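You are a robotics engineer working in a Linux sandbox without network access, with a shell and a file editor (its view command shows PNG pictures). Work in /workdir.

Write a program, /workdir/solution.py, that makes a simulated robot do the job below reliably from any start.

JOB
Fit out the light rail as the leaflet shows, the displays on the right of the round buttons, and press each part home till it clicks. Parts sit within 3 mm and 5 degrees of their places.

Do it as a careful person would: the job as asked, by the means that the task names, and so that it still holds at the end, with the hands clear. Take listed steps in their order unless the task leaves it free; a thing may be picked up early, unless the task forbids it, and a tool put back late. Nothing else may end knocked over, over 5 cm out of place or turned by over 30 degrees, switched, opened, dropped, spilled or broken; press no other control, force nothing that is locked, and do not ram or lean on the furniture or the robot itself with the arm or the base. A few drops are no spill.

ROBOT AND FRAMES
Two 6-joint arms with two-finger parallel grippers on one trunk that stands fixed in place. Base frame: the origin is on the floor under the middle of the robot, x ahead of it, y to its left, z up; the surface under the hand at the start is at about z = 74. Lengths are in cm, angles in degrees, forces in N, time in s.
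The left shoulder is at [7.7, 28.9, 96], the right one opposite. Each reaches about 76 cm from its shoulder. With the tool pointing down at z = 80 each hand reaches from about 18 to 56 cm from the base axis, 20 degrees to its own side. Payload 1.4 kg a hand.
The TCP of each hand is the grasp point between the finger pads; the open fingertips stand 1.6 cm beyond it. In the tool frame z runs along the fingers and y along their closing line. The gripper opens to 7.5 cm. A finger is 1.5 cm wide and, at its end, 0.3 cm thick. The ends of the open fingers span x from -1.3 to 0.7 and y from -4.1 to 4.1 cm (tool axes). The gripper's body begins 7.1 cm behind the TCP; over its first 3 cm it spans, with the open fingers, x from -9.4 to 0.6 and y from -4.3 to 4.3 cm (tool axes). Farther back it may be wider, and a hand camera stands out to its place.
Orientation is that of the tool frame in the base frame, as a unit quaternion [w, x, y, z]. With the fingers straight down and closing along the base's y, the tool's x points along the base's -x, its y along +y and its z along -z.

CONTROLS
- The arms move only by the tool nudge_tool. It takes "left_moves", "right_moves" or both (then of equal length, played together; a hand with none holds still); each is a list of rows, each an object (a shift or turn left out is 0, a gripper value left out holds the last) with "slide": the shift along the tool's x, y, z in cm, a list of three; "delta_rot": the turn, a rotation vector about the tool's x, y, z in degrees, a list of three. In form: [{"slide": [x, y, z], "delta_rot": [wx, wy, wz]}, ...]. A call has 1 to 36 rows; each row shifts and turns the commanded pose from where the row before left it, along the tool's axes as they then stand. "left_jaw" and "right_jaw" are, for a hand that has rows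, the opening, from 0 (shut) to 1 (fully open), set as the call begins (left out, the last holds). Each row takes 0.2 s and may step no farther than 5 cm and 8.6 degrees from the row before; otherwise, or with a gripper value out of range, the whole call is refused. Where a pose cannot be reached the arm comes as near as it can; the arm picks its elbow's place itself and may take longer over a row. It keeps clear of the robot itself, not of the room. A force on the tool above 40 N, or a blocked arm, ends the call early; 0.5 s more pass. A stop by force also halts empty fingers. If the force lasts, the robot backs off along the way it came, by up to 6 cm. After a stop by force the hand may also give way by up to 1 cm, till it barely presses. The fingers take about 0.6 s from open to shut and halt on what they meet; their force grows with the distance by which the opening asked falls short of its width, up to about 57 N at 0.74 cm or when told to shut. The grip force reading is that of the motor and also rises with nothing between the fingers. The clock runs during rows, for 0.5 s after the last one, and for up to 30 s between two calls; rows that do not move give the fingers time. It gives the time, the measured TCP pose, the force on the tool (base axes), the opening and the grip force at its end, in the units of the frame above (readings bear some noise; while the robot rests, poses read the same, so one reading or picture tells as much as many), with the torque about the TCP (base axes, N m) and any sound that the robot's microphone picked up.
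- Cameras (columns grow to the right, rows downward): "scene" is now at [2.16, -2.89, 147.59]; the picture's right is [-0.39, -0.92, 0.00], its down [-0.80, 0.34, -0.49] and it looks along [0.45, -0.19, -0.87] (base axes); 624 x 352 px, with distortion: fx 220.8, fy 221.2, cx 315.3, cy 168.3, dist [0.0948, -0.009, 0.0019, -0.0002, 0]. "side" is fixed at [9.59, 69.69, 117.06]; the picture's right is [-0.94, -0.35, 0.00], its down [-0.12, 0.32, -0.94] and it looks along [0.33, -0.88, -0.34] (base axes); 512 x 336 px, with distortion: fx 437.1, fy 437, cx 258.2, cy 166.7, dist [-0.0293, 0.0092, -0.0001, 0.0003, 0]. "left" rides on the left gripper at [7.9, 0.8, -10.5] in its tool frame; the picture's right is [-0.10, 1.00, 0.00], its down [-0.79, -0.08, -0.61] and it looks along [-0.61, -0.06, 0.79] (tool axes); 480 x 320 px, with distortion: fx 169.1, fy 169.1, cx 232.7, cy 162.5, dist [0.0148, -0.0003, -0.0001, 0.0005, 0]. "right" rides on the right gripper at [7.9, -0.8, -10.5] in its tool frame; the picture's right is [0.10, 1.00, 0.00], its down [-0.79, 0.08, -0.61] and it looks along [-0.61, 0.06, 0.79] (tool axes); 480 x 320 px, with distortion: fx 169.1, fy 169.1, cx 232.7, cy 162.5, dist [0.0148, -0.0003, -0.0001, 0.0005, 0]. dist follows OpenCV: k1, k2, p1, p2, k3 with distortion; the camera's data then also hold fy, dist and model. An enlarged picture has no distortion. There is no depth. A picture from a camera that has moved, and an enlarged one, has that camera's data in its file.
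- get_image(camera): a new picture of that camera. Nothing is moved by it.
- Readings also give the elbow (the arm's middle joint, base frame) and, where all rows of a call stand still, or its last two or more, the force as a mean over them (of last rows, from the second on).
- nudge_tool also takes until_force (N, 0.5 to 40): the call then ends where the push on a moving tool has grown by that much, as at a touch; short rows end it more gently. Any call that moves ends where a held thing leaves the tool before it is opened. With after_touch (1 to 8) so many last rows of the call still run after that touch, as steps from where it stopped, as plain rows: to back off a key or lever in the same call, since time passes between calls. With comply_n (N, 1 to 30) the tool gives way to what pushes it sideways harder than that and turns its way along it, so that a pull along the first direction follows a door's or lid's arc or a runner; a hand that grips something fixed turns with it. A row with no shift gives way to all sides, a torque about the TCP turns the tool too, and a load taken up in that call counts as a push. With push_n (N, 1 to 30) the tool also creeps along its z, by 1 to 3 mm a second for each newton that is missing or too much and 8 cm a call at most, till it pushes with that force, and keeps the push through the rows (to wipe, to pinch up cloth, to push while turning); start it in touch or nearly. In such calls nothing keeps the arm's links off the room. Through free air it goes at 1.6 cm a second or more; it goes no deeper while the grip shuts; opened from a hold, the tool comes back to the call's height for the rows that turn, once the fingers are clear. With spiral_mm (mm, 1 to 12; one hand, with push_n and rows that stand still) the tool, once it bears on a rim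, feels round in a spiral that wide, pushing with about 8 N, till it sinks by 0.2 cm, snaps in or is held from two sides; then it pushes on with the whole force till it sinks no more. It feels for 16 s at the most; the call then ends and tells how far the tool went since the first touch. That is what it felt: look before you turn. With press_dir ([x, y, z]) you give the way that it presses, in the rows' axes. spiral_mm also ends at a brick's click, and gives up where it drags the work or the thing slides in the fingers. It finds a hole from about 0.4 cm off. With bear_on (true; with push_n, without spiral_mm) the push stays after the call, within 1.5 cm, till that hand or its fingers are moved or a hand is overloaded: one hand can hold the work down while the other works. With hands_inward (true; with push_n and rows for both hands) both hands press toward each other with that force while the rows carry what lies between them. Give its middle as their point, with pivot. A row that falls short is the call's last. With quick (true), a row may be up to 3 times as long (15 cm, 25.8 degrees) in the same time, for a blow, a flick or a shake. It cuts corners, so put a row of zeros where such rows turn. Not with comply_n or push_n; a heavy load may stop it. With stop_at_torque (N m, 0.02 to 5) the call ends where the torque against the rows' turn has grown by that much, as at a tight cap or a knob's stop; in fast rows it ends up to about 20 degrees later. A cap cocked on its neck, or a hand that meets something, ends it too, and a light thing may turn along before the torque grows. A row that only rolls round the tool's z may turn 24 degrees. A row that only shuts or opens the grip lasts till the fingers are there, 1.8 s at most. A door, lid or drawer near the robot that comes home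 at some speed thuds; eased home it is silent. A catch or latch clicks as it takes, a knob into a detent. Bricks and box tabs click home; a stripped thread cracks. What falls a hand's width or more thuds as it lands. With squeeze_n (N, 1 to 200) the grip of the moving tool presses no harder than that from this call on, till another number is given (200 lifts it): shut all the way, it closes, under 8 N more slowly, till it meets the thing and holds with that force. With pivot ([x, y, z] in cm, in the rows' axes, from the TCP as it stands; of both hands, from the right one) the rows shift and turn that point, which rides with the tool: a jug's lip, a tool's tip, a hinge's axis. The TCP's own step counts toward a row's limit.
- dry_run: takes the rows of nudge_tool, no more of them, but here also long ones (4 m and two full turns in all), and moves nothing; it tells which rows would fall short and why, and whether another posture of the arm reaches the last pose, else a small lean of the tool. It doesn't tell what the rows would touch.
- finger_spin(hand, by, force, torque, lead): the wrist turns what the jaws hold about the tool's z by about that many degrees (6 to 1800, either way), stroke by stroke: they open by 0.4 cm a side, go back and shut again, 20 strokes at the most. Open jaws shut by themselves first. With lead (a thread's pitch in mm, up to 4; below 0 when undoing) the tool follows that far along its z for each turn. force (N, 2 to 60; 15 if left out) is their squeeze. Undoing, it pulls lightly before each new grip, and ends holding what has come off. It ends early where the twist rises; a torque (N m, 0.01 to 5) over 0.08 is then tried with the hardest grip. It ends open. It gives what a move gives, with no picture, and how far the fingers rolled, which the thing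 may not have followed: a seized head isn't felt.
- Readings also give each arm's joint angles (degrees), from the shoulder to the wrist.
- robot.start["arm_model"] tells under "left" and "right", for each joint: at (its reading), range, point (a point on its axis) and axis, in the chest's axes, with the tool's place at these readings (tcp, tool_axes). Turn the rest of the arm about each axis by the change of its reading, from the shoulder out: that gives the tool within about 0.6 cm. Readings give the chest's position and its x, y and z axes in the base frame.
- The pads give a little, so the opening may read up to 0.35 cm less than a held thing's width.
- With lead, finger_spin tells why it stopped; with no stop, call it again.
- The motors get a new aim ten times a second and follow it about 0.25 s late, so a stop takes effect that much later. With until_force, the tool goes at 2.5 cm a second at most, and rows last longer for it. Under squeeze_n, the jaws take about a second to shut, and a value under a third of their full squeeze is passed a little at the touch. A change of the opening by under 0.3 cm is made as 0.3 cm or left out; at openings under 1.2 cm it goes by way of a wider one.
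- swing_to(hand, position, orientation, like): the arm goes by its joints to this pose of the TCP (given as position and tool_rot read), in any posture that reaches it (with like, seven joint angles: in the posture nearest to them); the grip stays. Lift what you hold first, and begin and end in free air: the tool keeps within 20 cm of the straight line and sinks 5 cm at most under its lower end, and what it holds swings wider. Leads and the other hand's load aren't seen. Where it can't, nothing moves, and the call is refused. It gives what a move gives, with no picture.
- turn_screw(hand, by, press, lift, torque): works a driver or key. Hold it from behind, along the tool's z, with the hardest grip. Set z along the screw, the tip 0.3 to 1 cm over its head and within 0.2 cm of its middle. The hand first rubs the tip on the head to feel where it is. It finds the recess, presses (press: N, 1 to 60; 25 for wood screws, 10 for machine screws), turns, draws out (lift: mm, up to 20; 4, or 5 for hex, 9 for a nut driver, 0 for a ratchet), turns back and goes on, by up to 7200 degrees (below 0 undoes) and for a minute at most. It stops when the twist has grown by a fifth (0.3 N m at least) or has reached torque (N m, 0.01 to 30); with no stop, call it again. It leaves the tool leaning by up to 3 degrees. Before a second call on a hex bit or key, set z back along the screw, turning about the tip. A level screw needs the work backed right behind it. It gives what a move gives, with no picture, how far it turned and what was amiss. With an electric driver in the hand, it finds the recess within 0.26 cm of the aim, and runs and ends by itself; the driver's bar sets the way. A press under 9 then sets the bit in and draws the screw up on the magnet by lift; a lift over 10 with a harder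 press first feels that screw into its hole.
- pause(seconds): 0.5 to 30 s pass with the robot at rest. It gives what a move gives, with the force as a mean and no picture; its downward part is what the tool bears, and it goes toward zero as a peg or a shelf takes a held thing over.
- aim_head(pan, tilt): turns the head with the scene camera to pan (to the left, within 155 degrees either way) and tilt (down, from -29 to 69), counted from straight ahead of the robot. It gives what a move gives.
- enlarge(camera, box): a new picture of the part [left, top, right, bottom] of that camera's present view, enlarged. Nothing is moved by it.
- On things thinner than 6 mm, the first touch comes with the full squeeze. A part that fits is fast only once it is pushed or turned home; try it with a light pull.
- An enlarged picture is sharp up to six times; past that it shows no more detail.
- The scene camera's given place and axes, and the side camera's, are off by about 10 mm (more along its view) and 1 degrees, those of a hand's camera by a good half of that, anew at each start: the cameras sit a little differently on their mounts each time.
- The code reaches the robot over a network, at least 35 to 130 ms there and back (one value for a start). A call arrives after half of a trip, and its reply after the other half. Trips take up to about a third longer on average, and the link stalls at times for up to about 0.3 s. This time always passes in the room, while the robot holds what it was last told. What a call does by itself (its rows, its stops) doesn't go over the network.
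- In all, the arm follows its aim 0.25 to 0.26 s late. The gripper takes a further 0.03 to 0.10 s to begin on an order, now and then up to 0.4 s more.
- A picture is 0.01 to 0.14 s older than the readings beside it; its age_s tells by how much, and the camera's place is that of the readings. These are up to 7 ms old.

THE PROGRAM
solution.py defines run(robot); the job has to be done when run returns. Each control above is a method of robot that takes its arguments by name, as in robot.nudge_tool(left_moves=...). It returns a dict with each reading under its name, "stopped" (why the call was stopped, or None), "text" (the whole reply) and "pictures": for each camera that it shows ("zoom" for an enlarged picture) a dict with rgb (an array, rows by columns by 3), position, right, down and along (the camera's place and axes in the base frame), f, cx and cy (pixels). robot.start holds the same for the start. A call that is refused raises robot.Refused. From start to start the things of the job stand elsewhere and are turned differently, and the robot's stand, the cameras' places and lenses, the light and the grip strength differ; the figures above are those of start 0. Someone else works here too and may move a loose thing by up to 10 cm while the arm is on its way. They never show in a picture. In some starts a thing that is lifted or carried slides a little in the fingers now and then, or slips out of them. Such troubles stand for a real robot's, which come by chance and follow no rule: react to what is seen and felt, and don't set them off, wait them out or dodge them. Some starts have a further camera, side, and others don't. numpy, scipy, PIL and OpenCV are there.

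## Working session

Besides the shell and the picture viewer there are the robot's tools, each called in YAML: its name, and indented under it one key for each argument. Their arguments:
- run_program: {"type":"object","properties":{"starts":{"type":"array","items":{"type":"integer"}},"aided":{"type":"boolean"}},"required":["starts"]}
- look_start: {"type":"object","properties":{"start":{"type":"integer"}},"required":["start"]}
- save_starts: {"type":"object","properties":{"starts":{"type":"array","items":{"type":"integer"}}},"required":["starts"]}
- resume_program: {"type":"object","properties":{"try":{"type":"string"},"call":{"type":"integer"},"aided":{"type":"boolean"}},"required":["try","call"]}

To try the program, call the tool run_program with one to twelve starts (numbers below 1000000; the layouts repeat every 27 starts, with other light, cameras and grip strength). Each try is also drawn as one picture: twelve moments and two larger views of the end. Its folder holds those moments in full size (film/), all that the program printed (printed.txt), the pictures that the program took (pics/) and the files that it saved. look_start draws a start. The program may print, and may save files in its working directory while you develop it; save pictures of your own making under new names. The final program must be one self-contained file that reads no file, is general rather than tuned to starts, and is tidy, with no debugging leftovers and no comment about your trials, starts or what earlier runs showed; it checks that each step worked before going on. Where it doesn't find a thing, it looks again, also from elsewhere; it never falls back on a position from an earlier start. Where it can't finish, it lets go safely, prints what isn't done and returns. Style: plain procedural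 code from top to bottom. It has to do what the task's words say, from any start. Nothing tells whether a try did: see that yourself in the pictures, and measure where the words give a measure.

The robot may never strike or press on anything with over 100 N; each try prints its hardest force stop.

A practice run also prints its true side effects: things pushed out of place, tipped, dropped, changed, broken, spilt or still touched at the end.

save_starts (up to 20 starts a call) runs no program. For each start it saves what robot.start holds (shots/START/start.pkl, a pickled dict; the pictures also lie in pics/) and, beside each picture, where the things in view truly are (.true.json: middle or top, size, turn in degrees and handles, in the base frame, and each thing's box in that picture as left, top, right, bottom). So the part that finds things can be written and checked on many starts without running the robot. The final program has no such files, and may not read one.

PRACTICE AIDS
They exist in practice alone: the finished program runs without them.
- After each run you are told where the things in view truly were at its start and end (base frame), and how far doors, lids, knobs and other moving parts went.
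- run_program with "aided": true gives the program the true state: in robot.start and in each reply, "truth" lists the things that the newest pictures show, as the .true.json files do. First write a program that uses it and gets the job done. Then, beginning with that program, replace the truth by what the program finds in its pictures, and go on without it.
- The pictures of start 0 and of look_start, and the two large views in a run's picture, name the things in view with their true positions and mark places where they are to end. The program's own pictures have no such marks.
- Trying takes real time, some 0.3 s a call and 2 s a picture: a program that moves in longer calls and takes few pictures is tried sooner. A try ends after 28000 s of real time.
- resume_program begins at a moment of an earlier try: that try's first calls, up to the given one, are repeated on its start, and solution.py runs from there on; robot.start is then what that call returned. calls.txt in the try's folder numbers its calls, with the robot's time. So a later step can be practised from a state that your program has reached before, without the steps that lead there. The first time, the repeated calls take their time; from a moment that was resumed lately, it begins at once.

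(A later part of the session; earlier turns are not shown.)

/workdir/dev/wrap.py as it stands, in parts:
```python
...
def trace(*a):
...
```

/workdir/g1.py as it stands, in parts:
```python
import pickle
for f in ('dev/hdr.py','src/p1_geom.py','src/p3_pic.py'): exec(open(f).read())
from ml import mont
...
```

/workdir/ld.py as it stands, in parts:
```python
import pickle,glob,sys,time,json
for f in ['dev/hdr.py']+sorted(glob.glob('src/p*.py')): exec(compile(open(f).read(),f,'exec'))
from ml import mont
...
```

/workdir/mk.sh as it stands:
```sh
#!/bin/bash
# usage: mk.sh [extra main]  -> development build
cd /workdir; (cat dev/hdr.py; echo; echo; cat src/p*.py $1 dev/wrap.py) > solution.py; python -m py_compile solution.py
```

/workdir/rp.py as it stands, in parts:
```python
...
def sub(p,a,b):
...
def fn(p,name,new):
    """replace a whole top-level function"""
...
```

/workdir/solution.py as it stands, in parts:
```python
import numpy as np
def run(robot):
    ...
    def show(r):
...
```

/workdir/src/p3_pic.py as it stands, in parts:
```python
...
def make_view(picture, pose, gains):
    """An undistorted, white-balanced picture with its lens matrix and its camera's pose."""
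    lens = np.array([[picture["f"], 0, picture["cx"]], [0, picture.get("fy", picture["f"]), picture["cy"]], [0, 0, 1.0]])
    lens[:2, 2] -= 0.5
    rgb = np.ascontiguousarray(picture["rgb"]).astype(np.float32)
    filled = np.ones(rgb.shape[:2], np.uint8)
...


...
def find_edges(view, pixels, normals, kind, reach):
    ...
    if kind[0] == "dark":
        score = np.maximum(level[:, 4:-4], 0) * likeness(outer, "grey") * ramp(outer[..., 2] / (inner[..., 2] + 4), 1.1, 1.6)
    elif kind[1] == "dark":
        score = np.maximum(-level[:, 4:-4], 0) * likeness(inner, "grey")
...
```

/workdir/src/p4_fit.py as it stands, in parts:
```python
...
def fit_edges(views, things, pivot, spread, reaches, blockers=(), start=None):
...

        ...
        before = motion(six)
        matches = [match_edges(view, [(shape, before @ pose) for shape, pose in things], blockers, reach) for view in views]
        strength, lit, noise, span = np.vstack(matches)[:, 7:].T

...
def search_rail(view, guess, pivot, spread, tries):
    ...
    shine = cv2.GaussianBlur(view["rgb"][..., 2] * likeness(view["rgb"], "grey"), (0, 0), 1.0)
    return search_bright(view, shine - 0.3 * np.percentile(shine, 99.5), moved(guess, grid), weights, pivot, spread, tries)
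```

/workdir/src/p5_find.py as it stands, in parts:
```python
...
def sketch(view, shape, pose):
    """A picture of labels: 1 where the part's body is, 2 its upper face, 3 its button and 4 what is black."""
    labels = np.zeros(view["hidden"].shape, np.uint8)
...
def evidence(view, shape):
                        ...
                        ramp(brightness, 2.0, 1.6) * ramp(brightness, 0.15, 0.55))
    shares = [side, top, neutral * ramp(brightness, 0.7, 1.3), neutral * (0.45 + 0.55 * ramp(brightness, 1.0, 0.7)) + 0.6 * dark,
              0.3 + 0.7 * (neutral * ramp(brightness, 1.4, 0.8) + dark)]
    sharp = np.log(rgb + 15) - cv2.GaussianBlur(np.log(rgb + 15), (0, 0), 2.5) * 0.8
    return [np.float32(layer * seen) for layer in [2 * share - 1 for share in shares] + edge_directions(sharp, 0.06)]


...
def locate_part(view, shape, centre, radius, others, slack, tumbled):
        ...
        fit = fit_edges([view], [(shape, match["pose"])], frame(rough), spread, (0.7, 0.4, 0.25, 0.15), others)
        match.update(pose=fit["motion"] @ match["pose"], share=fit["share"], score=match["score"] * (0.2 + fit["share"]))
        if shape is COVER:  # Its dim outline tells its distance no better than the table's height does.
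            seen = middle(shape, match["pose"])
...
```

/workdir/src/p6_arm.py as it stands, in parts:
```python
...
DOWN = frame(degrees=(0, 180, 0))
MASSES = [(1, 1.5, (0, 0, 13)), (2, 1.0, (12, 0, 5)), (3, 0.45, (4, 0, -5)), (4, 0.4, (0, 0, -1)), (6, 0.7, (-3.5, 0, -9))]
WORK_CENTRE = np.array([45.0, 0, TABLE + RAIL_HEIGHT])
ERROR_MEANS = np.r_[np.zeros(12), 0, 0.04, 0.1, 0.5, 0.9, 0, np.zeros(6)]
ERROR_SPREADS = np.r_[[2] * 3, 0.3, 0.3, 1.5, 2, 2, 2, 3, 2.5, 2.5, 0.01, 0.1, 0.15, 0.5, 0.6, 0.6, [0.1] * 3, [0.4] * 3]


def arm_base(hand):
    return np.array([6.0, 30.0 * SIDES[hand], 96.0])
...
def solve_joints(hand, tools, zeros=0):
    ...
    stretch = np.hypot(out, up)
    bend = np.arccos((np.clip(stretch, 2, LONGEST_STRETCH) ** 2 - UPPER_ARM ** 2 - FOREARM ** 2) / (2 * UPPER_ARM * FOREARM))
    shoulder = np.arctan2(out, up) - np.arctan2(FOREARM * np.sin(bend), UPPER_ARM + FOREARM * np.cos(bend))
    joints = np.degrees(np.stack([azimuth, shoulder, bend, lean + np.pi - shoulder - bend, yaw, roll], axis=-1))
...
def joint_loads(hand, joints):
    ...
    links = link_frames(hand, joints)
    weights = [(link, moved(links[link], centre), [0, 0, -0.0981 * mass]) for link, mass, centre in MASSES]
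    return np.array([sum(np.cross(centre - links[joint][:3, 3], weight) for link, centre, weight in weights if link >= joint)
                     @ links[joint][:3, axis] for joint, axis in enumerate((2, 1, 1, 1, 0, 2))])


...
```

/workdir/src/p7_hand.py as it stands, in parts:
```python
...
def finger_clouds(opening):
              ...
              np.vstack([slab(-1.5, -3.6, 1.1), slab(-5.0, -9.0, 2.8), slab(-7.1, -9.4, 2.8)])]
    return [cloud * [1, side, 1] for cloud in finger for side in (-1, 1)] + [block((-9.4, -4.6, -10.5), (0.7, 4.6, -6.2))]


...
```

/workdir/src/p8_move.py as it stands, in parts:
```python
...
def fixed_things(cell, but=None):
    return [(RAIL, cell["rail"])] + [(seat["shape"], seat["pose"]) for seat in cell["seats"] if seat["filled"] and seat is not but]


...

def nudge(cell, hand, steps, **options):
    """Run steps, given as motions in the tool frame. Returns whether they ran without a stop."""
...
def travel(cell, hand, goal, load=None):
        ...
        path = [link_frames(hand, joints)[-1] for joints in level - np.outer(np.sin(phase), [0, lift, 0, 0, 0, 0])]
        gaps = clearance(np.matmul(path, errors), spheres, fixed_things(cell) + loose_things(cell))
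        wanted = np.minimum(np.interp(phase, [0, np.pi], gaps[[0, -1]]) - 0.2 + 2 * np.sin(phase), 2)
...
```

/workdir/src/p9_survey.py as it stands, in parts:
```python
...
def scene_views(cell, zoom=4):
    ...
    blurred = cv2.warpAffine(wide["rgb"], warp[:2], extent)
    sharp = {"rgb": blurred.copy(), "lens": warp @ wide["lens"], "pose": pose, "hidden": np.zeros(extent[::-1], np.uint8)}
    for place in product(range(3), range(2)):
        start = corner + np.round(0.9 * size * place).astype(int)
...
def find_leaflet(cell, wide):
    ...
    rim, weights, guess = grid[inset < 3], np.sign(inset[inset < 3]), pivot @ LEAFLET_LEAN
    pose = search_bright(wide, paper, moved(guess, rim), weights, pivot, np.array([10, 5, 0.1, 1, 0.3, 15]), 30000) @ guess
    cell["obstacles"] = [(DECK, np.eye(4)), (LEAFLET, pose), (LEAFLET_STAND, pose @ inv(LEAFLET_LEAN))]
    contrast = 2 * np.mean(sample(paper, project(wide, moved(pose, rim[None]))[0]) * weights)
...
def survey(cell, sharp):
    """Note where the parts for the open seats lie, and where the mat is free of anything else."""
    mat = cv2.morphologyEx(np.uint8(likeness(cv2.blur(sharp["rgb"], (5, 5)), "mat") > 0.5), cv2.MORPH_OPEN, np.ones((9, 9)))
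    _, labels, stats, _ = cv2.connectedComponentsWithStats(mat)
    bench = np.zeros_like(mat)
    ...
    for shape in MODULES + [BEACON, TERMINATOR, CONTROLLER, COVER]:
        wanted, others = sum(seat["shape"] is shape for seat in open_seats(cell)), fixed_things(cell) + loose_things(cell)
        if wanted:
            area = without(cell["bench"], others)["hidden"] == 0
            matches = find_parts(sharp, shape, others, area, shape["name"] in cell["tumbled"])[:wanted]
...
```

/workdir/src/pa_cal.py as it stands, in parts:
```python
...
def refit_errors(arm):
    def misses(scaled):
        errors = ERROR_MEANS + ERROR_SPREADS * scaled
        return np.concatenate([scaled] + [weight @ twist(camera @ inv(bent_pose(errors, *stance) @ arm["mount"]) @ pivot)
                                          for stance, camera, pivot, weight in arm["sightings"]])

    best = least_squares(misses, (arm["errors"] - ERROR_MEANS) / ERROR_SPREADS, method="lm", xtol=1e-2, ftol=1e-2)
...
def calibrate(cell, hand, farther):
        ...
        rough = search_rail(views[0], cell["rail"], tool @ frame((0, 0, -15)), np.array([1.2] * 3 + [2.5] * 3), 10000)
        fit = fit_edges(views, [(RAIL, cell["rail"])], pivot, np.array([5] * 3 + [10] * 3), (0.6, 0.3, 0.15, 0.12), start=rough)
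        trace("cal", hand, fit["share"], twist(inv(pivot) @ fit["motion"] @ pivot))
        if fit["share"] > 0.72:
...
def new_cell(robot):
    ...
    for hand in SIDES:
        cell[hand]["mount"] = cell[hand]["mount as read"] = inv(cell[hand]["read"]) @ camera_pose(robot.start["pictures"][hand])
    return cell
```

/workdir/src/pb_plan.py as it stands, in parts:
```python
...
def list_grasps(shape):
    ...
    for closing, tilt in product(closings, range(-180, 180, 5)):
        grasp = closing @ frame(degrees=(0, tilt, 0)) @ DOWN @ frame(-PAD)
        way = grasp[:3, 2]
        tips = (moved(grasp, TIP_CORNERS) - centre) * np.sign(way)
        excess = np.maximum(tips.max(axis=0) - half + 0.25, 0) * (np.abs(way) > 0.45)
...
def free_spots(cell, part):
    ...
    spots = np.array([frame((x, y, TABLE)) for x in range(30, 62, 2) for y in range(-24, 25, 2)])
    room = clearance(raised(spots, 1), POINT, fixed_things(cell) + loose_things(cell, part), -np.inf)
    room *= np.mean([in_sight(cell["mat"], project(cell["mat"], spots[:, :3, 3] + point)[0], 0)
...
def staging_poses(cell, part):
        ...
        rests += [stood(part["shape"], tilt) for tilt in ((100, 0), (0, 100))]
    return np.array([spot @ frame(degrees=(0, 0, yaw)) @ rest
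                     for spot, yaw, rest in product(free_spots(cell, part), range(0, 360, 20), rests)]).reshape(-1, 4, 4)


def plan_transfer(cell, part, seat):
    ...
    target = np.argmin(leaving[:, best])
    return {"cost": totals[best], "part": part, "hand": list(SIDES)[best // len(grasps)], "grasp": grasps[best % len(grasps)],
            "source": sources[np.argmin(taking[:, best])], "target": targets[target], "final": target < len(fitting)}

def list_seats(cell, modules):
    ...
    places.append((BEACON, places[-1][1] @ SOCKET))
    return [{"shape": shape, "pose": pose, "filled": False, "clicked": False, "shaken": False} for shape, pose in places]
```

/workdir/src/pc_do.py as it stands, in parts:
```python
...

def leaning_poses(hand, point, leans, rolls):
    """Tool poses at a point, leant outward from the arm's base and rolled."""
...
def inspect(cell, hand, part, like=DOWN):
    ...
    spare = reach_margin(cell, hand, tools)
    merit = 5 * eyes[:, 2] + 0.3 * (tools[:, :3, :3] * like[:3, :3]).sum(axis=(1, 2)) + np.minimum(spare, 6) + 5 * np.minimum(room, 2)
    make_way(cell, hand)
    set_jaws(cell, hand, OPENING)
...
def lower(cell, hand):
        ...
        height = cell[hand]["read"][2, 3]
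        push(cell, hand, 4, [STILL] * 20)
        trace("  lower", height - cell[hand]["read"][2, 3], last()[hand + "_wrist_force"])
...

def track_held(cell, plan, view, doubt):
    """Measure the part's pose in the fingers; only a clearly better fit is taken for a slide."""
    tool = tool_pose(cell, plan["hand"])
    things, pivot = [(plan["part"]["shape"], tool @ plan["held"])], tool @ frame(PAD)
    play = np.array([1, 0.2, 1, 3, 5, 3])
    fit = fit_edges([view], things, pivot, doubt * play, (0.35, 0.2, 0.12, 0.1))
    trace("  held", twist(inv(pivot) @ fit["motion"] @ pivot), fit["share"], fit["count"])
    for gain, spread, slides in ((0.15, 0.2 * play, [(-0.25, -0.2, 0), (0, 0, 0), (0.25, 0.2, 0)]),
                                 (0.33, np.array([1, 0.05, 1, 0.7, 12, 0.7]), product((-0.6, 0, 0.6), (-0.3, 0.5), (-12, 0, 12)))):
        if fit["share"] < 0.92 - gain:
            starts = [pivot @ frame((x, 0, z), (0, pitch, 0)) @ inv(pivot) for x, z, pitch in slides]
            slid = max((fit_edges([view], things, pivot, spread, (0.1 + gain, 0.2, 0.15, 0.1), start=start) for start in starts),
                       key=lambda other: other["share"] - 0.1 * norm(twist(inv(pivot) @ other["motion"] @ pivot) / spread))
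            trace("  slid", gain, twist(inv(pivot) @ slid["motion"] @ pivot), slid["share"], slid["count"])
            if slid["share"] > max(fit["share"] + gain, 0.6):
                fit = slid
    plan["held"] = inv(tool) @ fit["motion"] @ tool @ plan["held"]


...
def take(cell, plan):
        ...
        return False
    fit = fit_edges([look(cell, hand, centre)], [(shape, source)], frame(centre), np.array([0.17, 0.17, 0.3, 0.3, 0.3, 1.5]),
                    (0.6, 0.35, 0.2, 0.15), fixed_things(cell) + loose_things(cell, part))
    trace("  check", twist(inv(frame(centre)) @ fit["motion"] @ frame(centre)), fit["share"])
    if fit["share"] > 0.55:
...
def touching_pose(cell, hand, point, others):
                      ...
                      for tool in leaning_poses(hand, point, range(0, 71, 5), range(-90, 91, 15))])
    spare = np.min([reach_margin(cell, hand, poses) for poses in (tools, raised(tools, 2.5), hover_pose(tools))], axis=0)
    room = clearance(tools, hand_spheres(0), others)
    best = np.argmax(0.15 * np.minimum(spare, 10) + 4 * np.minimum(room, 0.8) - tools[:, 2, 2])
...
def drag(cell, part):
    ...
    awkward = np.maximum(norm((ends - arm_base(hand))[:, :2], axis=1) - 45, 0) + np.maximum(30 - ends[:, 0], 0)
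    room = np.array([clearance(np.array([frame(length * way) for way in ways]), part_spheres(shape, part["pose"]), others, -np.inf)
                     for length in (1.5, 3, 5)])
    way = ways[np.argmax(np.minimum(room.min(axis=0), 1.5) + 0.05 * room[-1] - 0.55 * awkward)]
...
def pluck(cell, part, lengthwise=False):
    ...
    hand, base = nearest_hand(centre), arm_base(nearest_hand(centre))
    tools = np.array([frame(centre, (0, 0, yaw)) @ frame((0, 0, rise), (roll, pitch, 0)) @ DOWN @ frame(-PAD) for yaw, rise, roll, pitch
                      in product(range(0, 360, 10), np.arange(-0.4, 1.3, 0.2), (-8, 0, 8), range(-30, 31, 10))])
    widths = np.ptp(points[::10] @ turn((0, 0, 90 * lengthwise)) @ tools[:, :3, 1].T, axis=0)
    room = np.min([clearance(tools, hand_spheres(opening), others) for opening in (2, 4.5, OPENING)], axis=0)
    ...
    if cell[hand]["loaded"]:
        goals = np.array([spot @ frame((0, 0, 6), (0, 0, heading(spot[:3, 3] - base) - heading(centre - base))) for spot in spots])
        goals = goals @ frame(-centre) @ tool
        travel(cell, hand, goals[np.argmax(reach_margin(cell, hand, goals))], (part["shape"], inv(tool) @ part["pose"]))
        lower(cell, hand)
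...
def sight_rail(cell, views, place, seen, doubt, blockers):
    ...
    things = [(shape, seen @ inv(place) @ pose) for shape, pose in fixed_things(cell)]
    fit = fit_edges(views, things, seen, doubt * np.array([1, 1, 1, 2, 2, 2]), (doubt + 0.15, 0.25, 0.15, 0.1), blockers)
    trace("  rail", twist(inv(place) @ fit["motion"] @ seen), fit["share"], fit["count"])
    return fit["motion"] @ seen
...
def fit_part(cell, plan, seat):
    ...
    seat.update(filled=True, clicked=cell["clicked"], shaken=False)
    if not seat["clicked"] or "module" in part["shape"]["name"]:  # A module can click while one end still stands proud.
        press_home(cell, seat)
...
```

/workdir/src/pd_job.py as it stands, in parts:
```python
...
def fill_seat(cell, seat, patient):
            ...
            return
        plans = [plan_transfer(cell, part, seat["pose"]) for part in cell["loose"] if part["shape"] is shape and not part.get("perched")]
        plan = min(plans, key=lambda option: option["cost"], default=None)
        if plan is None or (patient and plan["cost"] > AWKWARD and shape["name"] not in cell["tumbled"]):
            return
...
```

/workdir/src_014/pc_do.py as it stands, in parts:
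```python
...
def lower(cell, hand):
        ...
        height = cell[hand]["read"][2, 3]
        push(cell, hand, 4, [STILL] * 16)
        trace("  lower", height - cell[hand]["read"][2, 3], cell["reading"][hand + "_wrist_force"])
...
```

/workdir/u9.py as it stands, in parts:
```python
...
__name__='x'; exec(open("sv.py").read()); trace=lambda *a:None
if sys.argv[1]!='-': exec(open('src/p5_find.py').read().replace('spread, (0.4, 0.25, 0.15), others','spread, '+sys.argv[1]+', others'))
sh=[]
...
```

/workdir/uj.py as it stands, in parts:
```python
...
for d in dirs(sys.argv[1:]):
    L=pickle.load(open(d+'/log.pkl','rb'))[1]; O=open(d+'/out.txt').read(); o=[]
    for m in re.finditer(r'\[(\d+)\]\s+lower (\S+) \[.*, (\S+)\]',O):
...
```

```bash
cd /workdir && cat > td.py <<'E'
from rp import *
sub('src/p3_pic.py','''    lens = np.array([[picture["f"], 0, picture["cx"]], [0, picture.get("fy", picture["f"]), picture["cy"]], [0, 0, 1.0]])
    lens[:2, 2] -= 0.5
''','''    lens = np.diag([picture["f"], picture.get("fy", picture["f"]), 1.0])
    lens[:2, 2] = picture["cx"] - 0.5, picture["cy"] - 0.5
''')
sub('src/p3_pic.py','''        score = np.maximum(level[:, 4:-4], 0) * likeness(outer, "grey") * ramp(outer[..., 2] / (inner[..., 2] + 4), 1.1, 1.6)
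''','''        brighter = ramp(outer[..., 2] / (inner[..., 2] + 4), 1.1, 1.6)
        score = np.maximum(level[:, 4:-4], 0) * likeness(outer, "grey") * brighter
''')
sub('src/p4_fit.py','''        matches = [match_edges(view, [(shape, before @ pose) for shape, pose in things], blockers, reach) for view in views]
''','''        placed = [(shape, before @ pose) for shape, pose in things]
        matches = [match_edges(view, placed, blockers, reach) for view in views]
''')
sub('src/p4_fit.py','''    return search_bright(view, shine - 0.3 * np.percentile(shine, 99.5), moved(guess, grid), weights, pivot, spread, tries)
''','''    shine = shine - 0.3 * np.percentile(shine, 99.5)
    return search_bright(view, shine, moved(guess, grid), weights, pivot, spread, tries)
''')
sub('src/p5_find.py','''    shares = [side, top, neutral * ramp(brightness, 0.7, 1.3), neutral * (0.45 + 0.55 * ramp(brightness, 1.0, 0.7)) + 0.6 * dark,
              0.3 + 0.7 * (neutral * ramp(brightness, 1.4, 0.8) + dark)]
''','''    button = neutral * ramp(brightness, 0.7, 1.3)
    plug = neutral * (0.45 + 0.55 * ramp(brightness, 1.0, 0.7)) + 0.6 * dark
    display = 0.3 + 0.7 * (neutral * ramp(brightness, 1.4, 0.8) + dark)
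''')
sub('src/p5_find.py','''    return [np.float32(layer * seen) for layer in [2 * share - 1 for share in shares] + edge_directions(sharp, 0.06)]
''','''    layers = [2 * share - 1 for share in (side, top, button, plug, display)] + edge_directions(sharp, 0.06)
    return [np.float32(layer * seen) for layer in layers]
''')
sub('src/p5_find.py','''3 its button and 4 what is black."""''','''3 its button, 4 its plug, 5 its display."""''')
sub('src/p5_find.py','''        match.update(pose=fit["motion"] @ match["pose"], share=fit["share"], score=match["score"] * (0.2 + fit["share"]))
''','''        match.update(pose=fit["motion"] @ match["pose"], share=fit["share"])
        match["score"] *= 0.2 + fit["share"]
''')
sub('src/p6_arm.py','''MASSES = [(1, 1.5, (0, 0, 13)), (2, 1.0, (12, 0, 5)), (3, 0.45, (4, 0, -5)), (4, 0.4, (0, 0, -1)), (6, 0.7, (-3.5, 0, -9))]
WORK_CENTRE = np.array([45.0, 0, TABLE + RAIL_HEIGHT])
''','''WORK_CENTRE = np.array([45.0, 0, TABLE + RAIL_HEIGHT])
# Each link's number, mass and centre of mass.
MASSES = [(1, 1.5, (0, 0, 13)), (2, 1.0, (12, 0, 5)), (3, 0.45, (4, 0, -5)), (4, 0.4, (0, 0, -1)),
          (6, 0.7, (-3.5, 0, -9))]
# What is expected of an arm's errors: six each for its stand, its joints' zeros, their give and its flange.
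''')
sub('src/p6_arm.py','''np.r_[[2] * 3, 0.3, 0.3, 1.5, 2, 2, 2, 3, 2.5, 2.5, 0.01, 0.1, 0.15, 0.5, 0.6, 0.6, [0.1] * 3, [0.4] * 3]''','''np.ravel([[2, 2, 2, 0.3, 0.3, 1.5], [2, 2, 2, 3, 2.5, 2.5],
                          [0.01, 0.1, 0.15, 0.5, 0.6, 0.6], [0.1, 0.1, 0.1, 0.4, 0.4, 0.4]])''')
sub('src/p6_arm.py','''    bend = np.arccos((np.clip(stretch, 2, LONGEST_STRETCH) ** 2 - UPPER_ARM ** 2 - FOREARM ** 2) / (2 * UPPER_ARM * FOREARM))
''','''    span = np.clip(stretch, 2, LONGEST_STRETCH)
    bend = np.arccos((span ** 2 - UPPER_ARM ** 2 - FOREARM ** 2) / (2 * UPPER_ARM * FOREARM))
''')
sub('src/p6_arm.py','''    weights = [(link, moved(links[link], centre), [0, 0, -0.0981 * mass]) for link, mass, centre in MASSES]
    return np.array([sum(np.cross(centre - links[joint][:3, 3], weight) for link, centre, weight in weights if link >= joint)
                     @ links[joint][:3, axis] for joint, axis in enumerate((2, 1, 1, 1, 0, 2))])
''','''    loads = np.zeros(6)
    for (joint, axis), (link, mass, centre) in product(enumerate((2, 1, 1, 1, 0, 2)), MASSES):
        if link >= joint:
            lever = moved(links[link], centre) - links[joint][:3, 3]
            loads[joint] += np.cross(lever, [0, 0, -0.0981 * mass]) @ links[joint][:3, axis]
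    return loads
''')
sub('src/p7_hand.py','''    return [cloud * [1, side, 1] for cloud in finger for side in (-1, 1)] + [block((-9.4, -4.6, -10.5), (0.7, 4.6, -6.2))]
''','''    body = block((-9.4, -4.6, -10.5), (0.7, 4.6, -6.2))
    return [cloud * [1, side, 1] for cloud in finger for side in (-1, 1)] + [body]
''')
sub('src/p8_move.py','''    return [(RAIL, cell["rail"])] + [(seat["shape"], seat["pose"]) for seat in cell["seats"] if seat["filled"] and seat is not but]
''','''    fitted = [(seat["shape"], seat["pose"]) for seat in cell["seats"] if seat["filled"] and seat is not but]
    return [(RAIL, cell["rail"])] + fitted
''')
sub('src/p9_survey.py','''    sharp = {"rgb": blurred.copy(), "lens": warp @ wide["lens"], "pose": pose, "hidden": np.zeros(extent[::-1], np.uint8)}
''','''    sharp = dict(wide, rgb=blurred.copy(), lens=warp @ wide["lens"], hidden=np.zeros(extent[::-1], np.uint8))
''')
sub('src/p9_survey.py','''    pose = search_bright(wide, paper, moved(guess, rim), weights, pivot, np.array([10, 5, 0.1, 1, 0.3, 15]), 30000) @ guess
''','''    spread = np.array([10, 5, 0.1, 1, 0.3, 15])
    pose = search_bright(wide, paper, moved(guess, rim), weights, pivot, spread, 30000) @ guess
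''')
sub('src/p9_survey.py','''    mat = cv2.morphologyEx(np.uint8(likeness(cv2.blur(sharp["rgb"], (5, 5)), "mat") > 0.5), cv2.MORPH_OPEN, np.ones((9, 9)))
''','''    mat = np.uint8(likeness(cv2.blur(sharp["rgb"], (5, 5)), "mat") > 0.5)
    mat = cv2.morphologyEx(mat, cv2.MORPH_OPEN, np.ones((9, 9)))
''')
sub('src/p9_survey.py','''        wanted, others = sum(seat["shape"] is shape for seat in open_seats(cell)), fixed_things(cell) + loose_things(cell)
        if wanted:
''','''        wanted = sum(seat["shape"] is shape for seat in open_seats(cell))
        if wanted:
            others = all_things(cell)
''')
sub('src/p8_move.py','''def nudge(''','''def all_things(cell, but=None):
    return fixed_things(cell) + loose_things(cell, but)


def nudge(''')
import glob
for f in glob.glob('src/p*.py'):
    s=open(f).read()
    s=s.replace('fixed_things(cell) + loose_things(cell, part)','all_things(cell, part)').replace('fixed_things(cell) + loose_things(cell)','all_things(cell)')
    open(f,'w').write(s)
sub('src/pa_cal.py','''        return np.concatenate([scaled] + [weight @ twist(camera @ inv(bent_pose(errors, *stance) @ arm["mount"]) @ pivot)
                                          for stance, camera, pivot, weight in arm["sightings"]])
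''','''        seen = [weight @ twist(camera @ inv(bent_pose(errors, *stance) @ arm["mount"]) @ pivot)
                for stance, camera, pivot, weight in arm["sightings"]]
        return np.concatenate([scaled] + seen)
''')
sub('src/pa_cal.py','''(0.6, 0.3, 0.15, 0.12), start=rough)''','''(0.6, 0.3, 0.15, 0.12),
                        start=rough)''')
sub('src/pa_cal.py','''        cell[hand]["mount"] = cell[hand]["mount as read"] = inv(cell[hand]["read"]) @ camera_pose(robot.start["pictures"][hand])
''','''        mount = inv(cell[hand]["read"]) @ camera_pose(robot.start["pictures"][hand])
        cell[hand]["mount"] = cell[hand]["mount as read"] = mount
''')
sub('src/pb_plan.py','''    return np.array([spot @ frame(degrees=(0, 0, yaw)) @ rest
                     for spot, yaw, rest in product(free_spots(cell, part), range(0, 360, 20), rests)]).reshape(-1, 4, 4)
''','''    choices = product(free_spots(cell, part), range(0, 360, 20), rests)
    return np.array([spot @ frame(degrees=(0, 0, yaw)) @ rest for spot, yaw, rest in choices]).reshape(-1, 4, 4)
''')
sub('src/pb_plan.py','''    return {"cost": totals[best], "part": part, "hand": list(SIDES)[best // len(grasps)], "grasp": grasps[best % len(grasps)],
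''','''    side, grasp = divmod(best, len(grasps))
    return {"cost": totals[best], "part": part, "hand": list(SIDES)[side], "grasp": grasps[grasp],
''')
sub('src/pb_plan.py','''    return [{"shape": shape, "pose": pose, "filled": False, "clicked": False, "shaken": False} for shape, pose in places]
''','''    return [dict(shape=shape, pose=pose, filled=False, clicked=False, shaken=False) for shape, pose in places]
''')
sub('src/pc_do.py','''    merit = 5 * eyes[:, 2] + 0.3 * (tools[:, :3, :3] * like[:3, :3]).sum(axis=(1, 2)) + np.minimum(spare, 6) + 5 * np.minimum(room, 2)
''','''    alike = (tools[:, :3, :3] * like[:3, :3]).sum(axis=(1, 2))
    merit = 5 * eyes[:, 2] + 0.3 * alike + np.minimum(spare, 6) + 5 * np.minimum(room, 2)
''')
fn('src/pc_do.py','track_held','''
def track_held(cell, plan, view, doubt):
    """Measure the part's pose in the fingers; only a clearly better fit is taken for a slide."""
    tool = tool_pose(cell, plan["hand"])
    things, pivot = [(plan["part"]["shape"], tool @ plan["held"])], tool @ frame(PAD)
    fit = fit_edges([view], things, pivot, doubt * PLAY, (0.35, 0.2, 0.12, 0.1))
    trace("  held", twist(inv(pivot) @ fit["motion"] @ pivot), fit["share"], fit["count"])
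    for gain, spread, slides in SLIDES:
        if fit["share"] < 0.92 - gain:
            fits = [fit_edges([view], things, pivot, spread, (0.1 + gain, 0.2, 0.15, 0.1),
                              start=pivot @ frame((x, 0, z), (0, pitch, 0)) @ inv(pivot)) for x, z, pitch in slides]
            merits = [other["share"] - 0.1 * norm(twist(inv(pivot) @ other["motion"] @ pivot) / spread) for other in fits]
            slid = fits[np.argmax(merits)]
            trace("  slid", gain, twist(inv(pivot) @ slid["motion"] @ pivot), slid["share"], slid["count"])
            if slid["share"] > max(fit["share"] + gain, 0.6):
                fit = slid
    plan["held"] = inv(tool) @ fit["motion"] @ tool @ plan["held"]
'''.replace('''            merits = [other["share"] - 0.1 * norm(twist(inv(pivot) @ other["motion"] @ pivot) / spread) for other in fits]
''','''            merits = [one["share"] - 0.1 * norm(twist(inv(pivot) @ one["motion"] @ pivot) / spread) for one in fits]
'''))
sub('src/pc_do.py','''def leaning_poses(''','''PLAY = np.array([1, 0.2, 1, 3, 5, 3])
# A small and a large slide in the fingers: how much better it must fit, its spread, and the (x, z, pitch) to try.
SLIDES = [(0.15, 0.2 * PLAY, [(-0.25, -0.2, 0), (0, 0, 0), (0.25, 0.2, 0)]),
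          (0.33, np.array([1, 0.05, 1, 0.7, 12, 0.7]), list(product((-0.6, 0, 0.6), (-0.3, 0.5), (-12, 0, 12))))]


def leaning_poses(''')
sub('src/pc_do.py','''    fit = fit_edges([look(cell, hand, centre)], [(shape, source)], frame(centre), np.array([0.17, 0.17, 0.3, 0.3, 0.3, 1.5]),
                    (0.6, 0.35, 0.2, 0.15), all_things(cell, part))
''','''    fit = fit_edges([look(cell, hand, centre)], [(shape, source)], frame(centre),
                    np.array([0.17, 0.17, 0.3, 0.3, 0.3, 1.5]), (0.6, 0.35, 0.2, 0.15), all_things(cell, part))
''')
sub('src/pc_do.py','''    spare = np.min([reach_margin(cell, hand, poses) for poses in (tools, raised(tools, 2.5), hover_pose(tools))], axis=0)
''','''    spare = reach_margin(cell, hand, np.array([tools, raised(tools, 2.5), hover_pose(tools)])).min(axis=0)
''')
sub('src/pc_do.py','''    room = np.array([clearance(np.array([frame(length * way) for way in ways]), part_spheres(shape, part["pose"]), others, -np.inf)
''','''    spheres = part_spheres(shape, part["pose"])
    room = np.array([clearance(np.array([frame(length * way) for way in ways]), spheres, others, -np.inf)
''')
sub('src/pc_do.py','''@ DOWN @ frame(-PAD) for yaw, rise, roll, pitch
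                      in product(range(0, 360, 10), np.arange(-0.4, 1.3, 0.2), (-8, 0, 8), range(-30, 31, 10))])
''','''@ DOWN @ frame(-PAD)
                      for yaw, rise, roll, pitch in choices])
''')
sub('src/pc_do.py','''    tools = np.array([frame(centre, (0, 0, yaw)) @ frame((0, 0, rise)''','''    choices = product(range(0, 360, 10), np.arange(-0.4, 1.3, 0.2), (-8, 0, 8), range(-30, 31, 10))
    tools = np.array([frame(centre, (0, 0, yaw)) @ frame((0, 0, rise)''')
sub('src/pc_do.py','''        goals = np.array([spot @ frame((0, 0, 6), (0, 0, heading(spot[:3, 3] - base) - heading(centre - base))) for spot in spots])
        goals = goals @ frame(-centre) @ tool
''','''        goals = np.array([spot @ frame((0, 0, 6), (0, 0, heading(spot[:3, 3] - base) - heading(centre - base)))
                          for spot in spots]) @ frame(-centre) @ tool
''')
sub('src/pc_do.py','''    fit = fit_edges(views, things, seen, doubt * np.array([1, 1, 1, 2, 2, 2]), (doubt + 0.15, 0.25, 0.15, 0.1), blockers)
''','''    spread = doubt * np.array([1, 1, 1, 2, 2, 2])
    fit = fit_edges(views, things, seen, spread, (doubt + 0.15, 0.25, 0.15, 0.1), blockers)
''')
sub('src/pd_job.py','''        plans = [plan_transfer(cell, part, seat["pose"]) for part in cell["loose"] if part["shape"] is shape and not part.get("perched")]
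''','''        plans = [plan_transfer(cell, part, seat["pose"]) for part in cell["loose"]
                 if part["shape"] is shape and not part.get("perched")]
''')
E
python td.py; awk 'length>120 && !/trace\(/{print FILENAME":"FNR": "$0}' src/p*.py
cat > dev/hdr.py <<'E'
"""Fit out the light rail as its leaflet shows.

The scene camera finds the rail, the leaflet and the loose parts, and each hand's camera calibrates its arm on the
rail. Each part is then looked at closely, taken (by way of the mat where it must be turned or change hands), lined up
over its seat by eye and pressed till it clicks. Poses are 4 x 4 matrices; lengths are in cm and angles in degrees.
"""
from itertools import accumulate, product

import cv2
import numpy as np
from numpy.linalg import inv, norm
from scipy.optimize import least_squares
from scipy.spatial.transform import Rotation
E
cat > fin.sh <<'E'
#!/bin/bash
cd /workdir; (cat dev/hdr.py; echo; echo; cat src/p*.py) | grep -v '^ *trace(' | sed -e :a -e '/^\n*$/{$d;N;ba' -e '}' > ${1:-solution.py}; python -m py_compile ${1:-solution.py}
E
chmod +x fin.sh; ./fin.sh /tmp/final.py; wc /tmp/final.py; grep -n "trace\|last()" /tmp/final.py
cat > rq.py <<'E'
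# replay a log through the final file and compare every call
import pickle,sys,numpy as np
src=open('/tmp/final.py').read()
if '014' in sys.argv[1]: src=src.replace('[STILL] * 20','[STILL] * 16').replace(' or "module" in part["shape"]["name"]','')
g={}; exec(compile(src,'final','exec'),g)
def flat(x):
    if isinstance(x,dict): return [v for k in sorted(x) for v in flat(x[k])]
    if isinstance(x,(list,tuple)): return [v for y in x for v in flat(y)]
    return [] if isinstance(x,str) else [float(x)]
class R:
    class Refused(Exception): pass
    def __init__(s,d): s.start,s.L=pickle.load(open(d+'/log.pkl','rb')); s.i=0; s.worst=0
    def __getattr__(s,n):
        def f(**k):
            e=s.L[s.i]; a,b=flat(k),flat(e[1]); assert e[0]==n and len(a)==len(b),(s.i,e[0],n)
            if a: s.worst=max(s.worst,np.abs(np.subtract(a,b)).max())
            s.i+=1; return {k:v for k,v in e[2].items() if k!='truth'}
        return f
r=R('runs/'+sys.argv[1]); g['run'](r); print(sys.argv[1],r.i,len(r.L),r.worst)
E
export OMP_NUM_THREADS=1; time (python rq.py 014_start34 & python rq.py 014_start53; wait)
```

```text
 1732 10693 85274 /tmp/final.pyTraceback (most recent call last):
  File "/workdir/rq.py", line 19, in <module>
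    r=R('runs/'+sys.argv[1]); g['run'](r); print(sys.argv[1],r.i,len(r.L),r.worst)
                              ~~~~~~~~^^^
  File "final", line 1721, in run
  File "final", line 1707, in fit_out
  File "final", line 1659, in fill_seat
  File "final", line 1626, in carry
  File "final", line 1378, in take
  File "final", line 1354, in grip
  File "final", line 842, in move
  File "final", line 824, in nudge
  File "/workdir/rq.py", line 15, in f
    e=s.L[s.i]; a,b=flat(k),flat(e[1]); assert e[0]==n and len(a)==len(b),(s.i,e[0],n)
                                               ^^^^^^^^^^^^^^^^^^^^^^^^^^
AssertionError: (60, 'nudge_tool', 'nudge_tool')
Traceback (most recent call last):
  File "/workdir/rq.py", line 19, in <module>
    r=R('runs/'+sys.argv[1]); g['run'](r); print(sys.argv[1],r.i,len(r.L),r.worst)
                              ~~~~~~~~^^^
  File "final", line 1721, in run
  File "final", line 1707, in fit_out
  File "final", line 1659, in fill_seat
  File "final", line 1629, in carry
  File "final", line 1384, in set_down
  File "final", line 874, in travel
  File "final", line 824, in nudge
  File "/workdir/rq.py", line 15, in f
    e=s.L[s.i]; a,b=flat(k),flat(e[1]); assert e[0]==n and len(a)==len(b),(s.i,e[0],n)
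                                               ^^^^^^^^^^^^^^^^^^^^^^^^^^
AssertionError: (72, 'nudge_tool', 'nudge_tool')

real	0m13.844s
user	0m24.953s
sys	0m0.766s
```

```bash
cd /workdir && export OMP_NUM_THREADS=1; cp /tmp/final.py /tmp/new.py
sed -i 's/if a: s.worst=.*/if a:\n                w=np.abs(np.subtract(a,b)).max()\n                if w>10*s.worst: print("call",s.i,n,w)\n                s.worst=max(s.worst,w)/' rq.py
(cat dev/hdr.py; cat src_014/p*.py) | grep -v '^ *trace(' > /tmp/final.py; timeout 40 python rq.py 014_start34 2>&1 | grep -v '^ ' ; echo ---; cp /tmp/new.py /tmp/final.py; timeout 40 python rq.py 014_start34 2>&1 | grep -v '^ '
```

```text
---
call 28 nudge_tool 6.819901657989513e-08
call 47 nudge_tool 6.273539692180918e-06
call 56 nudge_tool 0.008335651228424723
Traceback (most recent call last):
AssertionError: (72, 'nudge_tool', 'nudge_tool')
```

```bash
cd /workdir && export OMP_NUM_THREADS=1; cp /tmp/new.py /tmp/final.py; (echo; echo; sed -n '/^def joint_loads/,/^def posture/p' src_014/p6_arm.py | head -n -1) >> /tmp/final.py; time (python rq.py 014_start34 2>&1 | grep -v '^ ' & python rq.py 014_start53 2>&1 | grep -v '^ '; wait)
```

```text
Done: every part has clicked home on the rail.
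014_start34 691 691 0
Done: every part has clicked home on the rail.
014_start53 730 730 0
real	1m16.818s
user	2m13.615s
sys	0m1.441s
```

```bash
cd /workdir && ./mk.sh
```

```text
(no output)
```

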